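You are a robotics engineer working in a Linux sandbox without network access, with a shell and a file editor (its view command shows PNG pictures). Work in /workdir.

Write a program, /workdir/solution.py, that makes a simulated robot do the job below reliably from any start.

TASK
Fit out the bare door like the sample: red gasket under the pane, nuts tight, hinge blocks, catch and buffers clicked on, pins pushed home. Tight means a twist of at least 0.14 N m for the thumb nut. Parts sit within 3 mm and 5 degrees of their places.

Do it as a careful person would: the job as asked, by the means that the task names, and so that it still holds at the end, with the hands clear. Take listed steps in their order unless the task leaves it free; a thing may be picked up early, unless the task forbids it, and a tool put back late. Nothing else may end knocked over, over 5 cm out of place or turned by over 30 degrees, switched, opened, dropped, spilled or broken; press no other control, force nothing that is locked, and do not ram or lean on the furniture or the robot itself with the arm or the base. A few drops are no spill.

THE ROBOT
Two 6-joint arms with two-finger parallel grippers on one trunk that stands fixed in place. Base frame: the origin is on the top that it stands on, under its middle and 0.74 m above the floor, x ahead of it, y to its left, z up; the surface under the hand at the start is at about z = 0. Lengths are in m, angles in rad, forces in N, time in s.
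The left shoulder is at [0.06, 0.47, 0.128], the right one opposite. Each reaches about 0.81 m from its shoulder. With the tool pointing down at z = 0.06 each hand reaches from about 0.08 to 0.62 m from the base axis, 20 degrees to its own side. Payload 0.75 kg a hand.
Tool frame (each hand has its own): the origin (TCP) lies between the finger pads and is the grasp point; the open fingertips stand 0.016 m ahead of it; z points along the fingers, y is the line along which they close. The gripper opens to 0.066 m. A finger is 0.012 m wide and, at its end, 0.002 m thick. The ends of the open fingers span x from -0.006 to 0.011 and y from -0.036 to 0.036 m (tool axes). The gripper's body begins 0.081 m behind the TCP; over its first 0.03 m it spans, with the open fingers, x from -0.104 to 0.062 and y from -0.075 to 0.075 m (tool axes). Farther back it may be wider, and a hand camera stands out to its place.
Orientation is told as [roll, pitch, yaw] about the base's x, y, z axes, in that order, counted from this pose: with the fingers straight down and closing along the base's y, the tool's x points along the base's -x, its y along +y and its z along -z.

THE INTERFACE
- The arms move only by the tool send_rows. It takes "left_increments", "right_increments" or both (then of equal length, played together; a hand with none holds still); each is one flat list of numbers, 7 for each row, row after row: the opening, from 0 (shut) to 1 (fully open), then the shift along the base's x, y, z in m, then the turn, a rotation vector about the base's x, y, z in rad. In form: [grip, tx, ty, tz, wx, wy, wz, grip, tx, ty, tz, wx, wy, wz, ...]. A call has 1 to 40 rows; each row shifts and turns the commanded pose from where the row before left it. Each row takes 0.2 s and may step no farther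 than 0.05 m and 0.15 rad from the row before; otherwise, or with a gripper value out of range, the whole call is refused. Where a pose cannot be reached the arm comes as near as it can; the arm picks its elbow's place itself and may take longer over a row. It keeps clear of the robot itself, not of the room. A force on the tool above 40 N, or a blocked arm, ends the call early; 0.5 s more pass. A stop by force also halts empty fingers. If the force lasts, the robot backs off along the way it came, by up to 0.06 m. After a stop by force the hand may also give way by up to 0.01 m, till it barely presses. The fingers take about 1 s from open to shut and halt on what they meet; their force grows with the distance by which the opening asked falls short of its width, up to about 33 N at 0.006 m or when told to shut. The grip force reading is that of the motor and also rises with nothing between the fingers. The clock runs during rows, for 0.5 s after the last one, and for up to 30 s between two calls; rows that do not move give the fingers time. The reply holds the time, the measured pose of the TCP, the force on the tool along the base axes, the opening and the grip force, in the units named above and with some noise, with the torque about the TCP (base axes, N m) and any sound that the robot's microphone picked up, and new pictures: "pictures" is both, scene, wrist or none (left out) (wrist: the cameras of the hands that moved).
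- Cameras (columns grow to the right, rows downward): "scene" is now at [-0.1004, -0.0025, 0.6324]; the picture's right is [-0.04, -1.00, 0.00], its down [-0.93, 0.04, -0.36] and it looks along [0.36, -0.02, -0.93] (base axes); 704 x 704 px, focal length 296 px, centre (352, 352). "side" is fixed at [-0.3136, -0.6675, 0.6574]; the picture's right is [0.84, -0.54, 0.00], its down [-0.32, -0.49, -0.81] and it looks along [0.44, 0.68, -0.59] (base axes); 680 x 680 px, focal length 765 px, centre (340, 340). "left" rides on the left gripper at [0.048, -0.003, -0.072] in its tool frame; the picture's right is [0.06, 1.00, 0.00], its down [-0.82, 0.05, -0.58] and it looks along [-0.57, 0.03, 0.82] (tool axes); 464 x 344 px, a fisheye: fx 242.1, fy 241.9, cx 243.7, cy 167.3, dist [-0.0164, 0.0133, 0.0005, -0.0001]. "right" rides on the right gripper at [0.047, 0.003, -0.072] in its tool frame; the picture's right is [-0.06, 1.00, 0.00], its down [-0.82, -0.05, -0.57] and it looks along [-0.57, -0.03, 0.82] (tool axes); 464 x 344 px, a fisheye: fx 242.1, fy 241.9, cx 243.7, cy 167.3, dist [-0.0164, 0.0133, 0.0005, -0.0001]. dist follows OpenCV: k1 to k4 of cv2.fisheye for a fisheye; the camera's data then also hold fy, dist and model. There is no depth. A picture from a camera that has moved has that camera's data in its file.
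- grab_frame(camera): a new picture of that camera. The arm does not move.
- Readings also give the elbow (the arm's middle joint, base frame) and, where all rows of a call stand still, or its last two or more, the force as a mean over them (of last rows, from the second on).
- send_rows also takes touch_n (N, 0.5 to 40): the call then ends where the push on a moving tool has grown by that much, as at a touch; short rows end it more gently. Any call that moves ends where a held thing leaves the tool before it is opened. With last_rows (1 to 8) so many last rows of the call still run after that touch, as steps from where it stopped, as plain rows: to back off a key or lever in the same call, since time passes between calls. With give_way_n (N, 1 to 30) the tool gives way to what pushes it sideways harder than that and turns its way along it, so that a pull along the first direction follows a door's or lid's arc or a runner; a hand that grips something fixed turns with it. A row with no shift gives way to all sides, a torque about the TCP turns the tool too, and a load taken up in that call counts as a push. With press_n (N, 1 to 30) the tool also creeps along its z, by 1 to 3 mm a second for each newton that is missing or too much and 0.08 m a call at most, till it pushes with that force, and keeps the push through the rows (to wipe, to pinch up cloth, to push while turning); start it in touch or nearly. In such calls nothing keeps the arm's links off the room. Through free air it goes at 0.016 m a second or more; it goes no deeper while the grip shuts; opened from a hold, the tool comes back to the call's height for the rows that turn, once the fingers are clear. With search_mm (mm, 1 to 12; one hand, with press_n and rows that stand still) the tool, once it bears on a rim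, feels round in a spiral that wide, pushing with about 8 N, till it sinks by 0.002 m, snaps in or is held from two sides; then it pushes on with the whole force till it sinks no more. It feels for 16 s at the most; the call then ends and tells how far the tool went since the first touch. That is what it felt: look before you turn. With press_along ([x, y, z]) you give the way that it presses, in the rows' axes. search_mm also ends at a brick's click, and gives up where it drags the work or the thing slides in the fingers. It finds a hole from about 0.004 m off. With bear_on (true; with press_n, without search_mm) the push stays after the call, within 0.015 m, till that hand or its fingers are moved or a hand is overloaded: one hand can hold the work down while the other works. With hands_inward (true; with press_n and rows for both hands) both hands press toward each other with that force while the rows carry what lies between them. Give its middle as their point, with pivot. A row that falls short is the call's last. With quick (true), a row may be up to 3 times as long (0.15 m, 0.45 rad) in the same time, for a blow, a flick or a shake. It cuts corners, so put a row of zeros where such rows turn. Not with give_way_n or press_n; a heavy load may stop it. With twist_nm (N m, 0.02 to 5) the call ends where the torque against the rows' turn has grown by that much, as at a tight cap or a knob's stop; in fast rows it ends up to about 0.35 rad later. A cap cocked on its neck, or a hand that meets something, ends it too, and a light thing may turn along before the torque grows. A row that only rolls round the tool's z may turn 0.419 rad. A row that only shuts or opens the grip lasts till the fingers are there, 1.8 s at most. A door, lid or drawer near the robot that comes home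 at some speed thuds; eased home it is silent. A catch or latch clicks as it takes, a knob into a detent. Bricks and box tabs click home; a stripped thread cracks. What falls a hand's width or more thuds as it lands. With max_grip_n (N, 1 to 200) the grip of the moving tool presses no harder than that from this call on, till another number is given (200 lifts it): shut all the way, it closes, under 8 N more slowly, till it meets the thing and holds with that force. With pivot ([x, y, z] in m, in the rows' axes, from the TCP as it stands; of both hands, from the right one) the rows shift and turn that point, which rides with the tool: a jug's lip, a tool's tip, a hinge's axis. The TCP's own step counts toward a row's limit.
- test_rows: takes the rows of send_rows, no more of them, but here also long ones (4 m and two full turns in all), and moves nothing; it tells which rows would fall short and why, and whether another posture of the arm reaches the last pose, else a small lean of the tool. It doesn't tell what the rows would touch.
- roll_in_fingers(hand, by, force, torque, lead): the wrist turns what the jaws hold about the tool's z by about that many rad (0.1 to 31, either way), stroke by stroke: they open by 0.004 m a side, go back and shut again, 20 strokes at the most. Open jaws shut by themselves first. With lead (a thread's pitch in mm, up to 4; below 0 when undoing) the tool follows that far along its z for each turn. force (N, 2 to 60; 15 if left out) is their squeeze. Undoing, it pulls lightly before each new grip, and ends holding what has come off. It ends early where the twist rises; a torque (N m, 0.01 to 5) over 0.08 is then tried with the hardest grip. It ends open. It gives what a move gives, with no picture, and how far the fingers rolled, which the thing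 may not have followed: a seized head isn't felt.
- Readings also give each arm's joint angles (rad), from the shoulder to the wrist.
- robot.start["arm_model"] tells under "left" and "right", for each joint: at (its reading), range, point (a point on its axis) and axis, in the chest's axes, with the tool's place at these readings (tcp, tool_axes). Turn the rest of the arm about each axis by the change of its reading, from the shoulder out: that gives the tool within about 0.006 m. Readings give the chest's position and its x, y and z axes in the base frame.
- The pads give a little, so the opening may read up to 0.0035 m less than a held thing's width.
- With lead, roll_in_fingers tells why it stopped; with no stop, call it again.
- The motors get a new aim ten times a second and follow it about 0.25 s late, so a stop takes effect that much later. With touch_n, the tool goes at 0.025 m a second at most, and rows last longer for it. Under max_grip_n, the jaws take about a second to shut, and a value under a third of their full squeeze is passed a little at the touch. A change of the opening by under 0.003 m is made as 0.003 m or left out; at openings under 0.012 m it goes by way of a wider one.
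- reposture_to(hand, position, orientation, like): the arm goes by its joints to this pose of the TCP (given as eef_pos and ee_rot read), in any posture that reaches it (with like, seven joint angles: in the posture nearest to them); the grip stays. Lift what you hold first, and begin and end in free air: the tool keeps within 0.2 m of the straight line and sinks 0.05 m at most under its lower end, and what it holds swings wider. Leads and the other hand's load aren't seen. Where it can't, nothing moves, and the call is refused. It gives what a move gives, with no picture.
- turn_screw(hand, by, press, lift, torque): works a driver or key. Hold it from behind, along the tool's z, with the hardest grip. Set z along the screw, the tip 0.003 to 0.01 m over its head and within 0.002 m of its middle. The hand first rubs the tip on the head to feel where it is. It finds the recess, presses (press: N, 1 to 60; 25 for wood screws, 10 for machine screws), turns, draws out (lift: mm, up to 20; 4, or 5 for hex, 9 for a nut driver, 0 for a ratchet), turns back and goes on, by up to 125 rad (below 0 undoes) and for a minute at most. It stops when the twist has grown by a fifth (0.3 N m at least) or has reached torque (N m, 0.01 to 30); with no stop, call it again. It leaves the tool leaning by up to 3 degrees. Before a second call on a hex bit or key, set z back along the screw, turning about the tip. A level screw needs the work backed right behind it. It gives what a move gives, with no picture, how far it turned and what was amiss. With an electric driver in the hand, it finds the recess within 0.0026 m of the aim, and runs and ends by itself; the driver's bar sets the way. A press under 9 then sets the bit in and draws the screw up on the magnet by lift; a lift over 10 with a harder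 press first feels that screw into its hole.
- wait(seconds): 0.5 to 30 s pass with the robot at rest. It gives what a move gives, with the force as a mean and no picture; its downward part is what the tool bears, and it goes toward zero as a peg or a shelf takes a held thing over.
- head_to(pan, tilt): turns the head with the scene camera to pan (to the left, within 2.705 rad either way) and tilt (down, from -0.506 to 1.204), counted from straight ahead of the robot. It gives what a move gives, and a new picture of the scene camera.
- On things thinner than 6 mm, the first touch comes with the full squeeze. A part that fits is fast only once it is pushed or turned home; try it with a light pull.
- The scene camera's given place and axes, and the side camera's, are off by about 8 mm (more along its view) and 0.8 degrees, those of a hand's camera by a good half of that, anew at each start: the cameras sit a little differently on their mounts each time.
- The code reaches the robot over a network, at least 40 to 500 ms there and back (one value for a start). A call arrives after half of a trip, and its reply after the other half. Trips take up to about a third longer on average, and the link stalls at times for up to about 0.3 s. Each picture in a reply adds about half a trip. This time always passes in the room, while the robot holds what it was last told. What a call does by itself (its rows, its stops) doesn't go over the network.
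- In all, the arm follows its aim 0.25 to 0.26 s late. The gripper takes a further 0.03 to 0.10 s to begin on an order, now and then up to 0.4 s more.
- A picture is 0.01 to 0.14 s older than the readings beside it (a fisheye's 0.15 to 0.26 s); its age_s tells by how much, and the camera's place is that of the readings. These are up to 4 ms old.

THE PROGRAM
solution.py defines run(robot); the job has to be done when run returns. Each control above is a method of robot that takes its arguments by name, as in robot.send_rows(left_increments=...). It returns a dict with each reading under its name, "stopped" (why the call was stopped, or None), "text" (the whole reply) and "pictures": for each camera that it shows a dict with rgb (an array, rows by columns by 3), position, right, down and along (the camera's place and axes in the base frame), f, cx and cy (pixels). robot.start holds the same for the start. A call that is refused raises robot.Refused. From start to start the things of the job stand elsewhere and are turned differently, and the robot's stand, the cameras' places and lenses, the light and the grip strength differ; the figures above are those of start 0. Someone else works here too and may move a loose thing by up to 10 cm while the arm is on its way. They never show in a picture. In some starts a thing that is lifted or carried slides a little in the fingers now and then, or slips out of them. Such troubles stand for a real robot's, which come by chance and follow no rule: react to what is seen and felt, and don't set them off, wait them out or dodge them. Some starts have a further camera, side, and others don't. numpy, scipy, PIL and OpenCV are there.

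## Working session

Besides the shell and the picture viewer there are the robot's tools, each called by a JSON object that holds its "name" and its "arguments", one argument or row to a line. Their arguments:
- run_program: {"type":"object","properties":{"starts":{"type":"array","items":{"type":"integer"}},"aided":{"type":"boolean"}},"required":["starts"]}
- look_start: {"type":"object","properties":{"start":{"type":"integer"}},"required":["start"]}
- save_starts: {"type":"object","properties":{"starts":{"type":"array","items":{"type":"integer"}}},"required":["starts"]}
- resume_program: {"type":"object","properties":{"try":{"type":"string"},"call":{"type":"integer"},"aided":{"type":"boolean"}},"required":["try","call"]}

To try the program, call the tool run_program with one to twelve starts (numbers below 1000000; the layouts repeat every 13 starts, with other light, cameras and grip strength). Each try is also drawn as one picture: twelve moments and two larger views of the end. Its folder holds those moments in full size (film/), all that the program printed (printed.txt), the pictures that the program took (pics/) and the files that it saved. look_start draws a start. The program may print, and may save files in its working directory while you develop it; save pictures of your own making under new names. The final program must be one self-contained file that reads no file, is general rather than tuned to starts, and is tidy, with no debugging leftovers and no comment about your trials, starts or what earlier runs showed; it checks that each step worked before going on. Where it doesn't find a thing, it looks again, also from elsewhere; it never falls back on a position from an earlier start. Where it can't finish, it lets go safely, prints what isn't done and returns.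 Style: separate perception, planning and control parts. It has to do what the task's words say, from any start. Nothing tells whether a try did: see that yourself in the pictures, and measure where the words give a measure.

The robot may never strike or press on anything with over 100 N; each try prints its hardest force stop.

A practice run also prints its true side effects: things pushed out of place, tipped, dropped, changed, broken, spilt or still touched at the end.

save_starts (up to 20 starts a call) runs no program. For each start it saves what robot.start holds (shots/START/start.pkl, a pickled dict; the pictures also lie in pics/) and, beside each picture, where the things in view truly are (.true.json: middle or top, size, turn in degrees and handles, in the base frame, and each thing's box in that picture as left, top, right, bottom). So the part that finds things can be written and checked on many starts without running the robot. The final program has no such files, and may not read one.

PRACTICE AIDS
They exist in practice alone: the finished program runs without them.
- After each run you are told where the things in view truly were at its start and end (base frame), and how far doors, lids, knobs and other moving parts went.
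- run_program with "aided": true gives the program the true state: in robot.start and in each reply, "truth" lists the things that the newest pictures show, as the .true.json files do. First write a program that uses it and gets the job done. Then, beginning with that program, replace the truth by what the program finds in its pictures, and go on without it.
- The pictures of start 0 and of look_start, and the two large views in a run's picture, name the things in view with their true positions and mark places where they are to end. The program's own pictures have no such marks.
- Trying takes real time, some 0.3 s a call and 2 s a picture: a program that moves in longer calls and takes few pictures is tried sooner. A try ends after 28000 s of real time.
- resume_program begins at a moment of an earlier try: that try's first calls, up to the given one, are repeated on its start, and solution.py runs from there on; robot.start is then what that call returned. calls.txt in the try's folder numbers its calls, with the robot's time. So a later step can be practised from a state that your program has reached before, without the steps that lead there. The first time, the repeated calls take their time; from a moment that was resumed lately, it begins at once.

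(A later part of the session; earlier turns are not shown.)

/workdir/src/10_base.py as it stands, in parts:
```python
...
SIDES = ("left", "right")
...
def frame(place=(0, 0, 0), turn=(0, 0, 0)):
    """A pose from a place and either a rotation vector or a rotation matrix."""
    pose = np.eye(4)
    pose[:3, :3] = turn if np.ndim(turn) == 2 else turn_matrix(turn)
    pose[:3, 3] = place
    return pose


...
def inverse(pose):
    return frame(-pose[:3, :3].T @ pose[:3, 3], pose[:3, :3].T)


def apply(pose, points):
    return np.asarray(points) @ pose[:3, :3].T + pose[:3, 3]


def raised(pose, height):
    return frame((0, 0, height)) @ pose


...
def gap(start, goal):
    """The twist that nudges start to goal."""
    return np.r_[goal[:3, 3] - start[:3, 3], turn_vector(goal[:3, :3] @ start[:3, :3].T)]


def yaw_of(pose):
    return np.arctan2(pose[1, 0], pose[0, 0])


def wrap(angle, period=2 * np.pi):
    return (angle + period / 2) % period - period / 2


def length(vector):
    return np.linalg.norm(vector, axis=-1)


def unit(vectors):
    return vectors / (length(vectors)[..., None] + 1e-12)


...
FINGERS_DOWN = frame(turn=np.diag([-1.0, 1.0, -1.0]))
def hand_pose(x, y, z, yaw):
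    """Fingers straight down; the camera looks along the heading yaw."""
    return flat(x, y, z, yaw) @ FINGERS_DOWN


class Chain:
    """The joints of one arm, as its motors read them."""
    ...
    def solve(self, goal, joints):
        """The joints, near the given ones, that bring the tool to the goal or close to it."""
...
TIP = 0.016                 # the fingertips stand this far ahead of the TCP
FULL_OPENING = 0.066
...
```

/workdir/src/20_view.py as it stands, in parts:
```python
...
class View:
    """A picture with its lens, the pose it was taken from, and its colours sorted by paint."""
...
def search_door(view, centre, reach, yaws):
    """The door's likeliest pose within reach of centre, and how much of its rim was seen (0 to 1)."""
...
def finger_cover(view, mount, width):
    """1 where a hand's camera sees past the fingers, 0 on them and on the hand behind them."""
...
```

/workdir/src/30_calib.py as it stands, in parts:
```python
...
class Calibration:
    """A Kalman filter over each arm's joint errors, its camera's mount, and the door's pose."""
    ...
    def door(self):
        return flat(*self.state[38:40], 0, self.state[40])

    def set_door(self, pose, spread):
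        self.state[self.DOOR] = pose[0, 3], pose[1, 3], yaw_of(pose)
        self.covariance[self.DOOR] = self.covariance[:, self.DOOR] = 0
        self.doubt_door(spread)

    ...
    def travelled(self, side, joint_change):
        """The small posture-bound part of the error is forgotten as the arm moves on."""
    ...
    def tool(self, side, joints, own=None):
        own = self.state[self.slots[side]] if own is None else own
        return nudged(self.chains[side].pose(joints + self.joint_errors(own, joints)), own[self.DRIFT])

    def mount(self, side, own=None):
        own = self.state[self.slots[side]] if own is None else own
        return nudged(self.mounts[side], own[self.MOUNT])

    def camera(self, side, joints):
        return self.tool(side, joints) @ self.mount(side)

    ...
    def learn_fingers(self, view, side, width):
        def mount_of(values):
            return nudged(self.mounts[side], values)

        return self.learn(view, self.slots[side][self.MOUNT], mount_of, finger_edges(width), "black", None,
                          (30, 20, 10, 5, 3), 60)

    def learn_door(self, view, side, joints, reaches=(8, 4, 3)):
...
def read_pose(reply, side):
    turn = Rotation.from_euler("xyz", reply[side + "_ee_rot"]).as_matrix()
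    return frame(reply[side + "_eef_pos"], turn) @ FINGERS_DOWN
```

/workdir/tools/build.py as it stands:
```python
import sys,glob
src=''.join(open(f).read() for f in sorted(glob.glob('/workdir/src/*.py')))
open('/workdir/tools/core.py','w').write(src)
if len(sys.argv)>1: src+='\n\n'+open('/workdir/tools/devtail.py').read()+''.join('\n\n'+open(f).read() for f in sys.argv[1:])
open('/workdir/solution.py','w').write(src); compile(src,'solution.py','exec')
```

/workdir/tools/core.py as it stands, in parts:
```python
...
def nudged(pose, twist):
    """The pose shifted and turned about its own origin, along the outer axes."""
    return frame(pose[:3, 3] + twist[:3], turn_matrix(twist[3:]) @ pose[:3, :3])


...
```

```bash
cd /workdir; cat runs/004_start0/calls.txt | head -8; python3 - <<'E'
import pickle,cv2,numpy as np
L=pickle.load(open('runs/004_start0/log.pkl','rb'))
for i,e in enumerate(L[:6]):
    r=e['r']; print(i,e['tag'],list(r.get('pictures',{})))
p=L[2]['r']['pictures']; 
for k,v in p.items(): print(k,{a:b for a,b in v.items() if a!='rgb'})
print(L[0]['r']['arm_model']['right'])
E
ls runs/004_start0/pics | head; df -h /workdir | tail -1
cat > src/50_control.py <<'E'


# ======================================================================================================
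# Control: the arms
# ======================================================================================================

class Arm:
    """Brings one hand to true poses: it takes up the joints' play and corrects by the readings."""

    PLAY = 1e-3 * np.array([4.6, 13.0, 7.5, 2.5, 2.5, 5.5])

    def __init__(self, rig, side):
        self.rig, self.side, self.calibration = rig, side, rig.calibration
        self.chain = rig.calibration.chains[side]
        self.joints, self.slack, self.opening = None, np.zeros(6), 1.0
        self.read(rig.robot.start)

    def read(self, reply):
        near = np.array(reply[self.side + "_joint angles"])[Chain.MOVING]
        joints = self.chain.solve(read_pose(reply, self.side), near)
        if self.joints is not None and np.abs(joints - self.joints).max() > 0.002:
            self.calibration.travelled(self.side, joints - self.joints)
        self.joints, self.width = joints, reply[self.side + "_grip_width"]
        self.force = np.array(reply[self.side + "_contact_force"])

    @property
    def pose(self):
        return self.calibration.tool(self.side, self.joints)

    def joints_for(self, goal):
        offset = goal[:3, 3] - self.chain.shoulder
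        heading = np.arctan2(offset[1], offset[0])
        near = np.array([heading, 0.2, 1.5, 0, 1.4, wrap(heading - yaw_of(goal @ FINGERS_DOWN))])
        return self.calibration.joints_for(self.side, goal, self.chain.solve(goal, near))

    def between(self, first, last, step):
        """Joint readings along a level arc about the shoulder, without the first."""
        poses = [self.chain.pose(joints) for joints in (first, last)]
        x, y, z = np.transpose([pose[:3, 3] - self.chain.shoulder for pose in poses])
        polar = np.array([np.hypot(x, y), np.arctan2(y, x), z]).T
        change = last - first
        turn = abs(change[0] - change[5]) + abs(change[3]) + abs(change[1] + change[2] + change[4])
        count = int(np.ceil(max(length(gap(*poses)[:3]) / step, turn / min(0.12, 8 * step), 1)))
        path = []
        for share in np.arange(1, count) / count:
            radius, heading, height = polar[0] + share * (polar[1] - polar[0])
            place = self.chain.shoulder + [radius * np.cos(heading), radius * np.sin(heading), height]
            joints = first + share * change
            path.append(self.chain.solve(frame(place, self.chain.pose(joints)[:3, :3]), joints))
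        return path + [last]

    def rows_along(self, path):
        """The rows that lead the joints along the path, and where each leaves their command."""
        joints, slack = self.joints, self.slack
        pose, rows, commands = self.chain.pose(joints + slack), [], []
        for target in path:
            slack = np.clip(slack + self.PLAY * (target - joints) / 4e-4, -self.PLAY, self.PLAY)
            joints, command = target, self.chain.pose(target + slack)
            twist = gap(pose, command)
            pieces = int(max(length(twist[:3]) / 0.049, length(twist[3:]) / 0.148)) + 1
            rows += [twist / pieces] * pieces
            commands += [joints + slack] * pieces
            pose = command
        return rows, commands

    def send(self, rows, **options):
        increments = [float(value) for row in rows for value in (self.opening, *row)]
        return self.rig.call("send_rows", **{self.side + "_increments": increments}, **options)

    def follow(self, path, still=0, **options):
        rows, commands = self.rows_along(path)
        rows, commands = rows + [np.zeros(6)] * still, commands + commands[-1:] * still
        pictures = options.pop("pictures", None)
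        for first in range(0, len(rows), 40):
            if pictures and first + 40 >= len(rows):
                options["pictures"] = pictures
            reply = self.send(rows[first:first + 40], **options)
            self.slack = np.clip(commands[first:first + 40][-1] - self.joints, -self.PLAY, self.PLAY)
            if reply["stopped"]:
                break
        return reply

    def move(self, *goals, step=0.035, **options):
        path = [self.joints]
        for goal in goals:
            path += self.between(path[-1], self.joints_for(goal), step)
        return self.follow(path[1:], **options)

    def miss(self, goal, point=(0, 0, TIP)):
        """How far a point of the tool is from where the goal has it, and the turn that is missing."""
        return np.r_[apply(goal, point) - apply(self.pose, point), gap(self.pose, goal)[3:]]

    def settle(self, goal, within=0.0005, point=(0, 0, TIP)):
        """Correct the pose until the point lies this close to its goal."""
        for _ in range(6):
            miss = self.miss(goal, point)
            if length(miss[:2]) < within and abs(miss[2]) < 2 * within and length(miss[3:]) < 20 * within:
                return True
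            self.move(goal)
        return False

    def grip(self, width, **options):
        self.opening = float(np.clip(width / FULL_OPENING, 0, 1))
        return self.send([np.zeros(6)], **options)

    def view(self, reply=None):
        """What the hand's camera shows, in a reply or now."""
        reply = reply or self.rig.robot.grab_frame(camera=self.side)
        view = View(reply["pictures"][self.side])
        view.pose = self.calibration.camera(self.side, self.joints)
        view.clear = finger_cover(view, self.calibration.mount(self.side), self.width)
        return view

    def look(self, *goals, **options):
        return self.view(self.move(*goals, still=2, pictures="wrist", **options))


class Rig:
    """The robot, with all that is known of where its hands and the door are."""

    def __init__(self, robot):
        self.robot = robot
        self.calibration = Calibration(robot.start)
        self.arms = {side: Arm(self, side) for side in SIDES}

    def call(self, control, **arguments):
        reply = getattr(self.robot, control)(**arguments)
        for arm in self.arms.values():
            arm.read(reply)
        return reply
E
cat > tools/devtail.py <<'E'
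# ---------------------------------------------------------------- development only
import os, pickle, time, re, traceback
np.set_printoptions(precision=1, suppress=True, linewidth=200, floatmode='fixed', sign=' ')
START = int(re.search(r'start(\d+)', os.getcwd()).group(1)) if re.search(r'start(\d+)', os.getcwd()) else -1


class Spy:
    """Logs the calls."""
    def __init__(self, robot):
        self.inner, self.start, self.Refused = robot, robot.start, robot.Refused
        self.count, self.rig, self.t, self.truth, self.tag = 0, None, robot.start.get('t', 0), robot.start.get('truth'), ''
        self.file = open('log.pkl', 'wb'); self.notes = open('notes.txt', 'w')
        self.dump(dict(n=0, name='start', r=self.strip(robot.start)))

    def strip(self, r):
        r = dict(r)
        r['pictures'] = {k: {a: b for a, b in v.items() if a != 'rgb'} for k, v in (r.get('pictures') or {}).items()}
        return r

    def dump(self, e):
        pickle.dump(e, self.file); self.file.flush()

    def note(self, *a):
        print('[%d %.0fs]' % (self.count, self.t), *a, file=self.notes, flush=True)

    def __getattr__(self, name):
        f = getattr(self.inner, name)
        def call(**kw):
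            self.count += 1
            pre = None
            if self.rig:
                c = self.rig.calibration
                pre = dict(state=c.state.copy(), cov=c.covariance.astype(np.float64).copy(), window=c.window_open,
                           joints={s: a.joints.copy() for s, a in self.rig.arms.items()},
                           slack={s: a.slack.copy() for s, a in self.rig.arms.items()})
            try:
                r = f(**kw)
            except self.Refused as e:
                self.note('REFUSED', name, str(e)[:300]); raise
            self.t = r.get('t', self.t)
            if r.get('truth'): self.truth = r['truth']
            self.dump(dict(n=self.count, name=name, kw=kw, r=self.strip(r), pre=pre, tag=self.tag))
            extra = [l for l in r.get('text', '').split('\n') if not re.match(r'(t:|left_|right_|left joints|right joints|chest|head pan|taken|every row|picture)', l)]
            if r.get('stopped') or (extra and name != 'test_rows'):
                self.note('  >', name, 'STOP:' + str(r['stopped'])[:200] if r.get('stopped') else '', ' | '.join(extra)[:400])
            return r
        return call
E
cat > exp/e1.py <<'E'
def park_pose(side): return hand_pose(0.30, 0.62 if side=='left' else -0.62, 0.2, 0.5 if side=='left' else -0.5)

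def calibrate(rig, arm, note):
    C = rig.calibration; sign = 1 if arm.side=='left' else -1
    first = True
    for dx, dy, z, yaw in ((0,0.04,0.15,0),(0.0,0.05,0.10,-1.4),(-0.02,0.03,0.11,-2.8),(0.0,0.07,0.08,1.3),(0.03,0.09,0.07,0.0),(-0.02,0.04,0.07,-0.7)):
        c = C.door[:2,3] + [dx, sign*dy]
        d = c-arm.chain.shoulder[:2]; c = arm.chain.shoulder[:2]+unit(d)*min(length(d),0.53)
        goal = hand_pose(*c, z, yaw*sign)
        v = arm.look(goal); b = inverse(C.door)@arm.pose
        note('  miss', arm.miss(goal)*1e3)
        if first:
            ok = C.learn_fingers(v, arm.side, arm.width); v.pose = C.camera(arm.side, arm.joints)
            D, sc = search_door(v, C.door[:2,3], (0.05,0.05), yaw_of(C.door)+np.radians(np.arange(-12,13,2)))
            note('fingers', ok, 'door score %.2f'%sc, gap(C.door,D)*1e3)
            if arm.side=='right': C.set_door(D, 0.01)
            else:
                slots=C.slots[arm.side][C.DRIFT]; C.state[slots[:2]] += (C.door-D)[:2,3]; C.covariance[slots[:2],slots[:2]] += 0.004**2
        ok = C.learn_door(v, arm.side, arm.joints, (16,8,4,3)); first = False
        note(arm.side, ok, '%.0f'%C.surprise, C.support, gap(b, inverse(C.door)@arm.pose)*1e3, C.state[38:]*1e3)

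def startup(robot):
    spy = Spy(robot); rig = Rig(spy); spy.rig = rig; C = rig.calibration; note = spy.note
    v = View(robot.start['pictures']['scene'])
    D, sc = search_door(v, (0.2,0), (0.2,0.25), np.radians(np.arange(-180,0,3))); C.set_door(D, 0.008)
    for side in ('left','right'): rig.arms[side].move(park_pose(side))
    spy.grab_frame(camera='scene')
    for side in ('right','left'):
        arm = rig.arms[side]; calibrate(rig, arm, note)
        arm.move(raised(arm.pose, 0.06), park_pose(side))
    note('truth', spy.start['truth'][0]['centre'], spy.start['truth'][0]['yaw'], 'est', C.state[38:]*[1e3,1e3,57.3])
    return spy, rig
E
cat > exp/e1run.py <<'E'
def run(robot):
    spy, rig = startup(robot); note = spy.note; C = rig.calibration
    truth = robot.start['truth']
    def things(n): return [t for t in truth if t['name']==n]
    R, L = rig.arms['right'], rig.arms['left']
    def tour(arm, t, zs, yaws, back=0.02):
        x,y,_ = t['centre']; spy.tag = t['name']
        for z,yaw in zip(zs,yaws):
            g = hand_pose(x+back*np.cos(yaw), y+back*np.sin(yaw), z, yaw)
            arm.look(hand_pose(*arm.pose[:2,3],0.12,yaw_of(arm.pose@FINGERS_DOWN)), hand_pose(*g[:2,3],0.12,yaw), g); note(t['name'], 'miss', arm.miss(g)*1e3)
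    for n,zs in (('hinge pin',(.10,.06)),('hinge block',(.10,.06)),('magnetic catch',(.10,.06)),('thumb nut',(.10,.06)),('rubber buffer',(.10,.06))):
        ts = sorted(things(n), key=lambda t: t['centre'][0])
        if ts: tour(R, ts[-1], zs, (0.0, 1.3))
    # settle precision
    spy.tag='settle'
    rng=np.random.default_rng(START)
    for k in range(4):
        g = hand_pose(0.2+rng.uniform(-.05,.05), -0.05+rng.uniform(-.05,.05), 0.09, rng.uniform(-1,1))
        R.move(raised(g,0.04), g); ms=[R.miss(g)]
        for i in range(4): R.move(g); ms.append(R.miss(g))
        note('settle\n', np.array(ms)*1e3)
    # sample close-ups
    spy.tag='sample'
    for y in (-0.09,-0.02):
        R.look(hand_pose(0.29,y,0.17,0) @ frame(turn=(0,-0.0,0)))
    R.look(frame((0.33,-0.09,0.2),(0,-0.5,0))@FINGERS_DOWN)
    R.move(hand_pose(0.2,-0.1,0.17,0), park_pose('right'))
    for n in ('window gasket','laser window pane','glazing bar'):
        ts = sorted(things(n), key=lambda t: t['centre'][0])
        if ts:
            a = wrap(np.radians(ts[-1]['yaw']),np.pi); a = a if a<0 else a-np.pi
            tour(L, ts[-1], (.12,.065), (0.0, a), back=0.0)
E
python3 tools/build.py exp/e1.py exp/e1run.py
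```

```text
1 1.6 s send_rows
2 2.9 s send_rows
3 5.0 s send_rows
4 6.5 s send_rows
5 8.0 s send_rows
6 9.6 s send_rows
7 11.1 s send_rows
8 12.7 s send_rows
0 start ['scene', 'right', 'left', 'side']
1  []
2  []
3  []
4 door ['right']
5 door ['right']
{'at': [0.40788, -0.21537, 0.0, 1.64288, -0.00052, 1.73084, 0.40335], 'range': [[-3.05433, 3.05433], [-1.81514, 1.22173], [0.0, 0.0], [0.03491, 3.10669], [-3.05433, 3.05433], [-1.8326, 2.19911], [-3.05433, 3.05433]], 'point': [[0.06, -0.47, -0.048], [0.06, -0.47, 0.0], [0.06, -0.47, 0.0], [0.0545, -0.4724, 0.3058], [0.2363, -0.3938, 0.3344], [0.3271, -0.3546, 0.3487], [0.3255, -0.3553, 0.2439]], 'axis': [[0.0, 0.0, 1.0], [-0.3967, 0.918, 0.0], [0.0, 0.0, 0.0], [-0.3967, 0.918, 0.0], [0.9086, 0.3926, 0.1428], [-0.3966, 0.918, -0.0005], [-0.0152, -0.0071, -0.9999]], 'slides': [False, False, False, False, False, False, False], 'tcp': [0.3241, -0.356, 0.149], 'tool_axes': [[-0.9999, -0.0036, 0.0144], [-0.0037, 1.0, -0.007], [-0.0144, -0.0071, -0.9999]]}
000_left.json
000_left.png
000_right.json
000_right.png
000_scene.json
000_scene.png
000_side.json
000_side.png
004_right.json
004_right.png
/dev/vda        252G  3.7G   78G   5% /
```

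{"name": "run_program", "arguments": {
  "starts": [0,1,2,3,4,5],
  "aided": true
}}

```text
start 0: the program ran to its end; ended at 172 s after 59 calls; force stops 0; side effects: none; picture: runs/005_start0/film.png
truly, at the start (base frame, m): bare housing door middle [0.207, -0.029, 0.016], turned -96.0 degrees; window gasket middle [0.308, 0.232, 0.018], turned -62.0 degrees; laser window pane middle [0.382, 0.272, 0.019], turned -62.0 degrees; glazing bar middle [0.019, 0.29, 0.004], turned -99.0 degrees; glazing bar middle [0.138, 0.234, 0.004], turned -97.0 degrees; hinge pin middle [0.297, -0.264, 0.02], turned 106.0 degrees; hinge pin middle [0.339, -0.267, 0.02], turned 94.0 degrees; thumb nut middle [-0.011, -0.111, 0.007], turned -58.0 degrees; thumb nut middle [0.054, -0.254, 0.007], turned -83.0 degrees; thumb nut middle [0.057, -0.203, 0.007], turned -127.0 degrees; thumb nut middle [-0.004, -0.26, 0.007], turned -123.0 degrees; hinge block middle [0.061, -0.106, 0.016], turned -89.0 degrees; hinge block middle [0.161, -0.287, 0.016], turned -116.0 degrees; magnetic catch middle [0.141, -0.368, 0.009], turned -59.0 degrees; rubber buffer middle [0.126, -0.227, 0.009], turned -89.0 degrees; rubber buffer middle [0.102, -0.271, 0.009], turned -64.0 degrees
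truly, at the end (base frame, m): bare housing door middle [0.207, -0.029, 0.016], turned -96.0 degrees; window gasket middle [0.308, 0.232, 0.018], turned -62.0 degrees; laser window pane middle [0.382, 0.272, 0.019], turned -62.0 degrees; glazing bar middle [0.019, 0.29, 0.004], turned -99.0 degrees; glazing bar middle [0.056, 0.196, 0.004], turned -102.0 degrees; hinge pin middle [0.297, -0.264, 0.02], turned 106.0 degrees; hinge pin middle [0.339, -0.267, 0.02], turned 94.0 degrees; thumb nut middle [-0.011, -0.111, 0.007], turned -58.0 degrees; thumb nut middle [0.054, -0.254, 0.007], turned -83.0 degrees; thumb nut middle [0.057, -0.203, 0.007], turned -127.0 degrees; thumb nut middle [-0.004, -0.26, 0.007], turned -123.0 degrees; hinge block middle [0.061, -0.106, 0.016], turned -89.0 degrees; hinge block middle [0.161, -0.287, 0.016], turned -116.0 degrees; magnetic catch middle [0.141, -0.368, 0.009], turned -59.0 degrees; rubber buffer middle [0.126, -0.227, 0.009], turned -89.0 degrees; rubber buffer middle [0.102, -0.271, 0.009], turned -64.0 degrees

start 1: the program ran to its end; ended at 212 s after 66 calls; force stops 0; side effects: none; picture: runs/005_start1/film.png
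truly, at the start (base frame, m): bare housing door middle [0.194, 0.075, 0.016], turned -111.0 degrees; window gasket middle [0.233, 0.345, 0.018], turned -91.0 degrees; laser window pane middle [0.317, 0.343, 0.019], turned -91.0 degrees; glazing bar middle [0.01, 0.279, 0.004], turned -107.0 degrees; glazing bar middle [0.124, 0.332, 0.004], turned -63.0 degrees; hinge pin middle [0.248, -0.2, 0.02], turned 70.0 degrees; hinge pin middle [0.28, -0.226, 0.02], turned 58.0 degrees; thumb nut middle [0.047, -0.167, 0.007], turned -96.0 degrees; thumb nut middle [0.049, -0.08, 0.007], turned -113.0 degrees; thumb nut middle [0.041, -0.209, 0.007], turned -115.0 degrees; thumb nut middle [0.028, -0.311, 0.007], turned -110.0 degrees; hinge block middle [0.236, -0.096, 0.016], turned -83.0 degrees; hinge block middle [0.153, -0.207, 0.016], turned -87.0 degrees; magnetic catch middle [0.149, -0.34, 0.009], turned -97.0 degrees; rubber buffer middle [0.105, -0.095, 0.009], turned -55.0 degrees; rubber buffer middle [0.091, -0.222, 0.009], turned -83.0 degrees
truly, at the end (base frame, m): bare housing door middle [0.194, 0.075, 0.016], turned -111.0 degrees; window gasket middle [0.233, 0.345, 0.018], turned -91.0 degrees; laser window pane middle [0.317, 0.343, 0.019], turned -91.0 degrees; glazing bar middle [0.01, 0.279, 0.004], turned -107.0 degrees; glazing bar middle [0.124, 0.332, 0.004], turned -63.0 degrees; hinge pin middle [0.248, -0.2, 0.02], turned 70.0 degrees; hinge pin middle [0.28, -0.226, 0.02], turned 58.0 degrees; thumb nut middle [0.047, -0.167, 0.007], turned -96.0 degrees; thumb nut middle [0.049, -0.08, 0.007], turned -113.0 degrees; thumb nut middle [0.041, -0.209, 0.007], turned -115.0 degrees; thumb nut middle [0.028, -0.311, 0.007], turned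 -110.0 degrees; hinge block middle [0.236, -0.096, 0.016], turned -83.0 degrees; hinge block middle [0.153, -0.207, 0.016], turned -87.0 degrees; magnetic catch middle [0.149, -0.34, 0.009], turned -97.0 degrees; rubber buffer middle [0.105, -0.095, 0.009], turned -55.0 degrees; rubber buffer middle [0.091, -0.222, 0.009], turned -83.0 degrees

start 2: the program ran to its end; ended at 197 s after 65 calls; force stops 0; side effects: none; picture: runs/005_start2/film.png
truly, at the start (base frame, m): bare housing door middle [0.177, 0.019, 0.016], turned -70.0 degrees; window gasket middle [0.174, 0.273, 0.018], turned -97.0 degrees; laser window pane middle [0.257, 0.262, 0.019], turned -97.0 degrees; glazing bar middle [0.005, 0.163, 0.004], turned -100.0 degrees; glazing bar middle [0.092, 0.256, 0.004], turned -95.0 degrees; hinge pin middle [0.291, -0.256, 0.02], turned 118.0 degrees; hinge pin middle [0.332, -0.25, 0.02], turned 106.0 degrees; thumb nut middle [0.03, -0.164, 0.007], turned -88.0 degrees; thumb nut middle [0.004, -0.247, 0.007], turned -105.0 degrees; thumb nut middle [0.06, -0.219, 0.007], turned -75.0 degrees; thumb nut middle [-0.013, -0.293, 0.007], turned -64.0 degrees; hinge block middle [0.202, -0.168, 0.016], turned -113.0 degrees; hinge block middle [0.216, -0.302, 0.016], turned -86.0 degrees; magnetic catch middle [0.169, -0.273, 0.009], turned -75.0 degrees; rubber buffer middle [0.018, -0.079, 0.009], turned -99.0 degrees; rubber buffer middle [0.122, -0.178, 0.009], turned -109.0 degrees
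truly, at the end (base frame, m): bare housing door middle [0.177, 0.019, 0.016], turned -70.0 degrees; window gasket middle [0.174, 0.273, 0.018], turned -97.0 degrees; laser window pane middle [0.257, 0.262, 0.019], turned -97.0 degrees; glazing bar middle [0.005, 0.163, 0.004], turned -100.0 degrees; glazing bar middle [0.092, 0.256, 0.004], turned -95.0 degrees; hinge pin middle [0.291, -0.256, 0.02], turned 118.0 degrees; hinge pin middle [0.332, -0.25, 0.02], turned 106.0 degrees; thumb nut middle [0.03, -0.164, 0.007], turned -88.0 degrees; thumb nut middle [0.004, -0.247, 0.007], turned -105.0 degrees; thumb nut middle [0.06, -0.219, 0.007], turned -75.0 degrees; thumb nut middle [-0.013, -0.293, 0.007], turned -64.0 degrees; hinge block middle [0.202, -0.168, 0.016], turned -113.0 degrees; hinge block middle [0.216, -0.302, 0.016], turned -86.0 degrees; magnetic catch middle [0.169, -0.273, 0.009], turned -75.0 degrees; rubber buffer middle [0.018, -0.079, 0.009], turned -99.0 degrees; rubber buffer middle [0.122, -0.178, 0.009], turned -109.0 degrees

start 3: the program ran to its end; ended at 164 s after 59 calls; force stops 0; side effects: none; picture: runs/005_start3/film.png
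truly, at the start (base frame, m): bare housing door middle [0.185, 0.094, 0.016], turned -100.0 degrees; window gasket middle [0.264, 0.327, 0.018], turned -85.0 degrees; laser window pane middle [0.347, 0.334, 0.019], turned -85.0 degrees; glazing bar middle [0.012, 0.209, 0.004], turned -78.0 degrees; glazing bar middle [0.094, 0.311, 0.004], turned -113.0 degrees; hinge pin middle [0.355, -0.178, 0.02], turned 89.0 degrees; hinge pin middle [0.394, -0.192, 0.02], turned 77.0 degrees; thumb nut middle [-0.01, -0.096, 0.007], turned -108.0 degrees; thumb nut middle [0.047, -0.098, 0.007], turned -75.0 degrees; thumb nut middle [0.028, -0.145, 0.007], turned -57.0 degrees; thumb nut middle [0.059, -0.224, 0.007], turned -106.0 degrees; hinge block middle [0.261, -0.12, 0.016], turned -86.0 degrees; hinge block middle [0.102, -0.114, 0.016], turned -78.0 degrees; magnetic catch middle [0.153, -0.221, 0.009], turned -93.0 degrees; rubber buffer middle [0.139, -0.09, 0.009], turned -57.0 degrees; rubber buffer middle [0.082, -0.181, 0.009], turned -92.0 degrees
truly, at the end (base frame, m): bare housing door middle [0.185, 0.094, 0.016], turned -100.0 degrees; window gasket middle [0.264, 0.327, 0.018], turned -85.0 degrees; laser window pane middle [0.347, 0.334, 0.019], turned -85.0 degrees; glazing bar middle [0.012, 0.209, 0.004], turned -78.0 degrees; glazing bar middle [0.094, 0.311, 0.004], turned -113.0 degrees; hinge pin middle [0.355, -0.178, 0.02], turned 89.0 degrees; hinge pin middle [0.394, -0.192, 0.02], turned 77.0 degrees; thumb nut middle [-0.01, -0.096, 0.007], turned -108.0 degrees; thumb nut middle [0.047, -0.098, 0.007], turned -75.0 degrees; thumb nut middle [0.028, -0.145, 0.007], turned -57.0 degrees; thumb nut middle [0.059, -0.224, 0.007],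 turned -106.0 degrees; hinge block middle [0.261, -0.12, 0.016], turned -86.0 degrees; hinge block middle [0.102, -0.114, 0.016], turned -78.0 degrees; magnetic catch middle [0.153, -0.221, 0.009], turned -93.0 degrees; rubber buffer middle [0.21, -0.083, 0.009], turned -78.0 degrees; rubber buffer middle [0.082, -0.181, 0.009], turned -92.0 degrees

start 4: the program ran to its end; ended at 198 s after 65 calls; force stops 0; side effects: none; picture: runs/005_start4/film.png
truly, at the start (base frame, m): bare housing door middle [0.151, 0.055, 0.016], turned -98.0 degrees; window gasket middle [0.231, 0.344, 0.018], turned -115.0 degrees; laser window pane middle [0.307, 0.308, 0.019], turned -115.0 degrees; glazing bar middle [0.014, 0.3, 0.004], turned -120.0 degrees; glazing bar middle [0.092, 0.283, 0.004], turned -99.0 degrees; hinge pin middle [0.335, -0.18, 0.02], turned 64.0 degrees; hinge pin middle [0.364, -0.209, 0.02], turned 52.0 degrees; thumb nut middle [0.007, -0.105, 0.007], turned -89.0 degrees; thumb nut middle [0.053, -0.116, 0.007], turned -79.0 degrees; thumb nut middle [-0.002, -0.158, 0.007], turned -116.0 degrees; thumb nut middle [-0.007, -0.321, 0.007], turned -84.0 degrees; hinge block middle [0.293, -0.094, 0.016], turned -91.0 degrees; hinge block middle [0.191, -0.191, 0.016], turned -103.0 degrees; magnetic catch middle [0.149, -0.247, 0.009], turned -112.0 degrees; rubber buffer middle [0.033, -0.067, 0.009], turned -82.0 degrees; rubber buffer middle [0.076, -0.221, 0.009], turned -125.0 degrees
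truly, at the end (base frame, m): bare housing door middle [0.151, 0.055, 0.016], turned -98.0 degrees; window gasket middle [0.231, 0.344, 0.018], turned -115.0 degrees; laser window pane middle [0.307, 0.308, 0.019], turned -115.0 degrees; glazing bar middle [0.014, 0.3, 0.004], turned -120.0 degrees; glazing bar middle [0.092, 0.283, 0.004], turned -99.0 degrees; hinge pin middle [0.335, -0.18, 0.02], turned 64.0 degrees; hinge pin middle [0.364, -0.209, 0.02], turned 52.0 degrees; thumb nut middle [0.007, -0.105, 0.007], turned -89.0 degrees; thumb nut middle [0.053, -0.116, 0.007], turned -79.0 degrees; thumb nut middle [-0.002, -0.158, 0.007], turned -116.0 degrees; thumb nut middle [-0.007, -0.321, 0.007], turned -84.0 degrees; hinge block middle [0.293, -0.094, 0.016], turned -91.0 degrees; hinge block middle [0.191, -0.191, 0.016], turned -103.0 degrees; magnetic catch middle [0.149, -0.247, 0.009], turned -112.0 degrees; rubber buffer middle [0.033, -0.067, 0.009], turned -82.0 degrees; rubber buffer middle [0.076, -0.221, 0.009], turned -125.0 degrees

start 5: the program ran to its end; ended at 166 s after 59 calls; force stops 0; side effects: none; picture: runs/005_start5/film.png
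truly, at the start (base frame, m): bare housing door middle [0.158, -0.026, 0.016], turned -102.0 degrees; window gasket middle [0.163, 0.233, 0.018], turned -89.0 degrees; laser window pane middle [0.247, 0.234, 0.019], turned -89.0 degrees; glazing bar middle [-0.01, 0.268, 0.004], turned -103.0 degrees; glazing bar middle [0.066, 0.194, 0.004], turned -116.0 degrees; hinge pin middle [0.239, -0.252, 0.02], turned 99.0 degrees; hinge pin middle [0.279, -0.259, 0.02], turned 87.0 degrees; thumb nut middle [0.027, -0.113, 0.007], turned -99.0 degrees; thumb nut middle [0.01, -0.215, 0.007], turned -74.0 degrees; thumb nut middle [0.046, -0.283, 0.007], turned -98.0 degrees; thumb nut middle [0.044, -0.34, 0.007], turned -54.0 degrees; hinge block middle [0.137, -0.194, 0.016], turned -62.0 degrees; hinge block middle [0.185, -0.303, 0.016], turned -100.0 degrees; magnetic catch middle [0.149, -0.367, 0.009], turned -80.0 degrees; rubber buffer middle [0.052, -0.194, 0.009], turned -73.0 degrees; rubber buffer middle [0.039, -0.149, 0.009], turned -84.0 degrees
truly, at the end (base frame, m): bare housing door middle [0.158, -0.026, 0.016], turned -102.0 degrees; window gasket middle [0.163, 0.233, 0.018], turned -89.0 degrees; laser window pane middle [0.247, 0.234, 0.019], turned -89.0 degrees; glazing bar middle [-0.01, 0.268, 0.004], turned -103.0 degrees; glazing bar middle [0.066, 0.194, 0.004], turned -116.0 degrees; hinge pin middle [0.239, -0.252, 0.02], turned 99.0 degrees; hinge pin middle [0.279, -0.259, 0.02], turned 87.0 degrees; thumb nut middle [0.027, -0.113, 0.007], turned -99.0 degrees; thumb nut middle [0.01, -0.215, 0.007], turned -74.0 degrees; thumb nut middle [0.046, -0.283, 0.007], turned -98.0 degrees; thumb nut middle [0.044, -0.34, 0.007],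 turned -54.0 degrees; hinge block middle [0.137, -0.194, 0.016], turned -62.0 degrees; hinge block middle [0.185, -0.303, 0.016], turned -100.0 degrees; magnetic catch middle [0.149, -0.367, 0.009], turned -80.0 degrees; rubber buffer middle [0.052, -0.194, 0.009], turned -73.0 degrees; rubber buffer middle [0.039, -0.149, 0.009], turned -84.0 degrees
```

```bash
cd /workdir; cat runs/005_start0/notes.txt; grep -h -E "False|STOP|>|truth" runs/005_start[1-5]/notes.txt; ls runs/005_start1/pics | grep png | tr '\n' ' '
```

```text
[4 9s]   miss [ 2.4  5.5  4.1 24.0 10.0 -1.9]
[4 9s] fingers True door score 0.77 [ 20.0   4.0   0.0   0.0   0.0   0.0]
[4 9s] right True 1 [ 69  46  86  71  16  16  38  46] [  4.1 -14.9   1.4 -18.2  -8.7   4.9] [  204.6   -27.9 -1688.9]
[5 13s]   miss [  2.2   0.0   0.8  16.4 -21.5   3.4]
[5 13s] right True 4 [   0   69  109   85   16   16   46   46] [-0.4 -0.6  0.9 -0.2 -6.1 -0.2] [  204.5   -30.1 -1690.3]
[6 17s]   miss [ -0.2   0.6   5.3  28.3 -26.7  -2.3]
[6 17s] right True 1 [ 42  46  43  77  16  16  46  46] [ 0.1  0.1 -0.4  0.9  1.4 -1.0] [  204.7   -29.7 -1690.1]
[7 25s]   miss [ -1.1  -3.0   4.3  30.6 -23.3 -14.1]
[7 25s] right True 0 [ 52   0  58  42  16   0  18  10] [ 0.1  0.0 -0.3 -0.9  1.0  0.7] [  204.7   -29.6 -1689.7]
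[8 29s]   miss [ -0.3   0.6  -1.4   4.9 -28.0   6.3]
[8 29s] right True 1 [ 39   0  48   0  15  16  46  35] [ 0.3 -0.1 -0.3 -0.2  2.4  1.3] [  204.7   -29.3 -1686.0]
[9 31s]   miss [ -2.9   2.4   2.3   8.2 -17.7  -1.5]
[9 31s] right True 2 [  40   41  101   43   16   16   46   46] [-0.5 -0.4  0.3  0.4 -2.7  0.0] [  204.9   -28.9 -1683.8]
[11 41s]   miss [ -1.1  -3.0   6.3 -33.0   5.1   4.9]
[11 41s] fingers True door score 0.70 [  6.0   4.0   0.0   0.0   0.0 -69.8]
[11 41s] left True 4 [ 62  69  90  39  16  16  46  46] [ -0.3  -3.9   2.6 -23.5 -24.2  63.3] [  207.4   -30.5 -1692.0]
[12 45s]   miss [ -4.3  -2.4   6.3 -12.2 -21.0  -2.9]
[12 45s] left True 4 [  66   23  113   41   15   16   46   46] [ 1.5 -3.0  0.4 -4.1  2.1  1.0] [  208.2   -30.3 -1693.3]
[13 52s]   > send_rows  left hand out of reach, approached as far as the arm can: row 29 (row 29: joint 6 at its end (1 is at the shoulder); short by 0.002 m and 0.122 rad)
[14 53s]   > send_rows  left hand out of reach, approached as far as the arm can: row 1 (row 1: joint 6 at its end (1 is at the shoulder); short by 0.002 m and 0.105 rad)
[14 53s]   miss [ -10.2   -9.3   12.1  -19.1  -57.9 1668.5]
[14 53s] left True 3 [  0  46  49  90   0  16  24  34] [-0.4  1.3  0.4  2.8  0.6 -2.6] [  208.1   -30.1 -1693.1]
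[15 55s]   miss [ -3.6  -1.4   8.5 -17.2 -15.7 -14.5]
[15 55s] left True 5 [  0  66  38  38   0  16  15  13] [ 0.9 -1.2 -0.0  2.7  0.4  0.0] [  210.2   -30.2 -1699.0]
[16 59s]   miss [ -3.7  -1.7  -1.4  -7.7 -29.0  -7.5]
[16 59s] left True 1 [  0  55  78   0  16  16  46  46] [ 0.4  0.3 -0.2  0.4 -1.9  1.3] [  209.3   -30.1 -1696.5]
[17 61s]   miss [ -2.3  -2.9   2.4  -4.5 -21.7   7.0]
[17 61s] left True 4 [ 15  50  98  77  11  16  46  36] [-0.6 -0.9 -0.2 -3.0  1.3  1.3] [  207.1   -30.4 -1690.5]
[18 66s] truth [0.207, -0.029, 0.016] -96.0 est [207.1 -30.4 -96.9]
[19 70s] hinge pin miss [  1.0   1.1   2.0  11.6   1.1 -10.0]
[20 74s] hinge pin miss [  2.1   0.5   1.0  -4.1 -23.9 -10.9]
[21 78s] hinge block miss [-0.4  1.4 -0.0 29.5 -0.0 -2.6]
[22 82s] hinge block miss [ 0.9  0.1  2.6 10.4 -7.7 -8.7]
[23 86s] magnetic catch miss [ 1.7 -0.4 -0.4  8.1 -8.2 -1.3]
[24 90s] magnetic catch miss [  1.2   2.8   0.0   3.3 -15.5   4.1]
[25 94s] thumb nut miss [-2.9 -0.1  3.2 26.1 12.2 -6.4]
[26 98s] thumb nut miss [ 0.4  1.9  6.0 22.0  6.1 -1.7]
[27 102s] rubber buffer miss [ 1.8  1.4  6.1 21.9 -7.1 -1.5]
[28 106s] rubber buffer miss [ 0.6  2.7  5.4 22.5 -1.6 -2.7]
[33 114s] settle
 [[ 0.3  0.6  8.5 31.3 -8.9  3.0]
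 [ 0.8  1.7 10.6 20.9 -6.7  2.2]
 [ 0.2  0.9  1.4  2.8 -2.9  2.9]
 [-0.6  0.4  0.4  1.0 -0.6  0.9]
 [-0.4 -0.4 -0.7 -1.4  2.6  0.9]]
[38 122s] settle
 [[  1.5   0.0   1.0  23.3 -37.1  -1.0]
 [  0.5   1.3  10.5  18.8  -9.3 -10.2]
 [ -0.1  -0.4   0.2   2.9   4.3  -1.2]
 [  0.8   0.0  -0.5  -3.3   0.5  -1.3]
 [ -0.7   0.5  -0.3  -3.4   0.5  -1.3]]
[43 128s] settle
 [[-1.7 -0.1  0.6  8.6 12.0  3.3]
 [ 0.2  0.3  2.2  8.2  4.9  4.3]
 [ 0.7 -0.1  0.0 -1.1 -5.0  5.1]
 [ 0.2 -0.3 -0.8 -2.8  1.9 -1.9]
 [ 1.1  0.3  0.1 -0.4 -2.9 -1.9]]
[48 135s] settle
 [[-0.2 -0.0 -0.4 18.7 18.4  4.6]
 [-1.2  0.0  1.6  9.8  2.0  5.7]
 [ 0.3  0.2  3.5 -0.5 -8.2 -2.2]
 [-0.5  0.6  0.7 -0.1  0.5 -3.2]
 [ 1.2  0.0  0.4 -0.1  2.8  5.8]]
[53 151s] window gasket miss [ -0.0  -2.8   2.6 -13.5   0.8   2.8]
[54 155s] window gasket miss [  1.0   1.1  -0.5   2.8 -15.7   4.3]
[55 159s] laser window pane miss [ -0.8  -0.5   4.8 -17.0 -10.2   0.1]
[56 162s] laser window pane miss [  0.5   1.4   2.4   1.3 -18.7   6.2]
[57 166s] glazing bar miss [-2.4 -2.5  0.2 -9.8  7.0  4.3]
[58 171s]   > send_rows  left hand out of reach, approached as far as the arm can: row 18 (row 18: joint 6 at its end (1 is at the shoulder); short by 0.001 m and 0.105 rad)
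[59 172s] glazing bar miss [  -2.7   -4.0    2.8    9.3  -28.6 2721.1]
[13 56s]   > send_rows  left hand out of reach, approached as far as the arm can: row 28 (row 28: joint 6 at its end (1 is at the shoulder); short by 0.001 m and 0.052 rad)
[14 57s]   > send_rows  left hand out of reach, approached as far as the arm can: row 1 (row 1: joint 6 at its end (1 is at the shoulder); short by 0.002 m and 0.105 rad)
[18 71s] truth [0.194, 0.075, 0.016] -111.0 est [ 192.9   77.5 -111.3]
[26 103s]   > send_rows  right hand out of reach, approached as far as the arm can: row 14 (row 14: the arm would meet the robot's body; short by 0.017 m and 0.0 rad)
[54 156s]   > send_rows  left hand out of reach, approached as far as the arm can: row 22 (row 22: joint 6 at its end (1 is at the shoulder); short by 0.001 m and 0.052 rad)
[55 157s]   > send_rows  left hand out of reach, approached as far as the arm can: row 1 (row 1: joint 6 at its end (1 is at the shoulder); short by 0.002 m and 0.105 rad)
[57 170s]   > send_rows  left hand out of reach, approached as far as the arm can: row 13 (row 13: joint 6 at its end (1 is at the shoulder); short by 0.001 m and 0.105 rad)
[60 183s]   > send_rows  left hand out of reach, approached as far as the arm can: row 7 (row 7: joint 6 at its end (1 is at the shoulder); short by 0.001 m and 0.07 rad)
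[62 195s]   > send_rows  left hand out of reach, approached as far as the arm can: row 13 (row 13: joint 6 at its end (1 is at the shoulder); short by 0.001 m and 0.105 rad)
[65 208s]   > send_rows  left hand out of reach, approached as far as the arm can: row 7 (row 7: joint 6 at its end (1 is at the shoulder); short by 0.001 m and 0.052 rad)
[13 51s]   > send_rows  left hand out of reach, approached as far as the arm can: row 28 (row 28: joint 6 at its end (1 is at the shoulder); short by 0.001 m and 0.105 rad)
[14 52s]   > send_rows  left hand out of reach, approached as far as the arm can: row 1 (row 1: joint 6 at its end (1 is at the shoulder); short by 0.001 m and 0.105 rad)
[18 65s] truth [0.177, 0.019, 0.016] -70.0 est [184.2  14.9 -71.1]
[54 145s]   > send_rows  left hand out of reach, approached as far as the arm can: row 19 (row 19: joint 6 at its end (1 is at the shoulder); short by 0.001 m and 0.105 rad)
[57 158s]   > send_rows  left hand out of reach, approached as far as the arm can: row 12 (row 12: joint 6 at its end (1 is at the shoulder); short by 0.001 m and 0.052 rad)
[60 172s]   > send_rows  left hand out of reach, approached as far as the arm can: row 4 (row 4: joint 6 at its end (1 is at the shoulder); short by 0.001 m and 0.105 rad)
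[62 184s]   > send_rows  left hand out of reach, approached as far as the arm can: row 13 (row 13: joint 6 at its end (1 is at the shoulder); short by 0.001 m and 0.105 rad)
[65 197s]   > send_rows  left hand out of reach, approached as far as the arm can: row 3 (row 3: joint 6 at its end (1 is at the shoulder); short by 0.001 m and 0.105 rad)
[13 55s]   > send_rows  left hand out of reach, approached as far as the arm can: row 29 (row 29: joint 6 at its end (1 is at the shoulder); short by 0.002 m and 0.105 rad)
[14 56s]   > send_rows  left hand out of reach, approached as far as the arm can: row 1 (row 1: joint 6 at its end (1 is at the shoulder); short by 0.002 m and 0.105 rad)
[18 68s] truth [0.185, 0.094, 0.016] -100.0 est [181.4  94.6 -99.9]
[58 163s]   > send_rows  left hand out of reach, approached as far as the arm can: row 16 (row 16: joint 6 at its end (1 is at the shoulder); short by 0.001 m and 0.087 rad)
[13 54s]   > send_rows  left hand out of reach, approached as far as the arm can: row 27 (row 27: joint 6 at its end (1 is at the shoulder); short by 0.001 m and 0.07 rad)
[14 54s]   > send_rows  left hand out of reach, approached as far as the arm can: row 1 (row 1: joint 6 at its end (1 is at the shoulder); short by 0.002 m and 0.105 rad)
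[18 67s] truth [0.151, 0.055, 0.016] -98.0 est [156.6  53.4 -97.8]
[54 148s]   > send_rows  left hand out of reach, approached as far as the arm can: row 22 (row 22: joint 6 at its end (1 is at the shoulder); short by 0.002 m and 0.122 rad)
[57 161s]   > send_rows  left hand out of reach, approached as far as the arm can: row 12 (row 12: joint 6 at its end (1 is at the shoulder); short by 0.001 m and 0.052 rad)
[60 174s]   > send_rows  left hand out of reach, approached as far as the arm can: row 7 (row 7: joint 6 at its end (1 is at the shoulder); short by 0.001 m and 0.122 rad)
[62 186s]   > send_rows  left hand out of reach, approached as far as the arm can: row 13 (row 13: joint 6 at its end (1 is at the shoulder); short by 0.001 m and 0.105 rad)
[65 198s]   > send_rows  left hand out of reach, approached as far as the arm can: row 6 (row 6: joint 6 at its end (1 is at the shoulder); short by 0.001 m and 0.105 rad)
[13 51s]   > send_rows  left hand out of reach, approached as far as the arm can: row 28 (row 28: joint 6 at its end (1 is at the shoulder); short by 0.002 m and 0.105 rad)
[14 52s]   > send_rows  left hand out of reach, approached as far as the arm can: row 1 (row 1: joint 6 at its end (1 is at the shoulder); short by 0.001 m and 0.105 rad)
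[18 65s] truth [0.158, -0.026, 0.016] -102.0 est [ 157.5  -25.7 -102.2]
[58 164s]   > send_rows  left hand out of reach, approached as far as the arm can: row 16 (row 16: joint 6 at its end (1 is at the shoulder); short by 0.001 m and 0.087 rad)
000_left.png 000_right.png 000_scene.png 000_side.png 004_scene.png 005_right.png 007_right.png 008_right.png 010_right.png 012_right.png 013_right.png 017_left.png 018_left.png 022_left.png 023_left.png 024_left.png 026_left.png 029_right.png 030_right.png 032_right.png 033_right.png 035_right.png 036_right.png 038_right.png 039_right.png 041_right.png 042_right.png 067_right.png 068_right.png 070_right.png 073_left.png 076_left.png 080_left.png 083_left.png 087_left.png 091_left.png 
```

```bash
cd /workdir; cat > tools/lg.py <<'E'
import sys,pickle,glob,os; sys.path.insert(0,'/workdir/tools')
from core import *
np.set_printoptions(precision=1,suppress=True,linewidth=220,floatmode='fixed',sign=' ')
def load(run):
    L=[]; f=open(f'/workdir/runs/{run}/log.pkl','rb')
    while True:
        try: L.append(pickle.load(f))
        except (EOFError,pickle.UnpicklingError): break
    files=sorted(glob.glob(f'/workdir/runs/{run}/pics/*.png'),key=lambda p:int(os.path.basename(p).split('_')[0]))
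    by={}
    for p in files: by.setdefault(os.path.basename(p)[:-4].split('_')[1],[]).append(p)
    cnt={}
    for e in L:
        for k,v in e['r']['pictures'].items():
            i=cnt.get(k,0); cnt[k]=i+1
            v['file']=by[k][i] if i<len(by.get(k,[])) else None
    return L
def pic(e,cam):
    v=dict(e['r']['pictures'][cam]); v['rgb']=cv2.imread(v['file'])[...,::-1]; return v
def start_of(L):
    r=dict(L[0]['r']); r['pictures']={k:pic(L[0],k) for k in r['pictures']}; return r
def joints_of(ch,r,h): return ch.solve(read_pose(r,h),np.array(r[h+'_joint angles'])[Chain.MOVING])
def calib_at(L,i,st=None):
    """calibration as it was before call i+1 (after learning from picture i)"""
    C=Calibration(st or start_of(L)); p=L[min(i+1,len(L)-1)]['pre']; C.state=p['state'].copy(); C.covariance=p['cov'].copy(); C.window_open=p['window']; return C
E
cat > /tmp/t3.py <<'E'
from lg import *
L=load(sys.argv[1]); h=sys.argv[2]; st=L[0]['r']; ch=Chain(st,h); cmd=read_pose(st,h); q=joints_of(ch,st,h); c=q
for e in L[1:]:
    rows=e['kw'].get(h+'_increments')
    if rows is None: continue
    rows=np.array(rows).reshape(-1,7); cs=[c]
    for r in rows: cmd=nudged(cmd,r[1:]); cs.append(ch.solve(cmd,cs[-1]))
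    c=cs[-1]; qn=joints_of(ch,e['r'],h)
    moving=[k for k in range(1,len(cs)) if np.abs(cs[k]-cs[k-1]).max()>1e-5][-1]
    print('%3d r%2d+%d'%(e['n'],moving,len(rows)-moving),'last',np.round((cs[moving]-cs[moving-1])*1e3).astype(int),'c-q',(c-qn)*1e3,'q',np.round(qn*100).astype(int)); q=qn
E
cd tools; python3 /dev/stdin 005_start0 right < /tmp/t3.py; python3 /dev/stdin 005_start0 left < /tmp/t3.py | head -8
```

```text
Traceback (most recent call last):
ModuleNotFoundError: No module named 'lg'
Traceback (most recent call last):
ModuleNotFoundError: No module named 'lg'
```

```bash
cd /workdir; export PYTHONPATH=/workdir/tools; python3 /tmp/t3.py 005_start0 right; python3 /tmp/t3.py 005_start0 left | head -8
```

```text
Traceback (most recent call last):
  File "/tmp/t3.py", line 1, in <module>
    from lg import *
  File "/workdir/tools/lg.py", line 2, in <module>
    from core import *
  File "/workdir/tools/core.py", line 12, in <module>
    import cv2
ModuleNotFoundError: No module named 'cv2'
Traceback (most recent call last):
  File "/tmp/t3.py", line 1, in <module>
    from lg import *
  File "/workdir/tools/lg.py", line 2, in <module>
    from core import *
  File "/workdir/tools/core.py", line 12, in <module>
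    import cv2
ModuleNotFoundError: No module named 'cv2'
```

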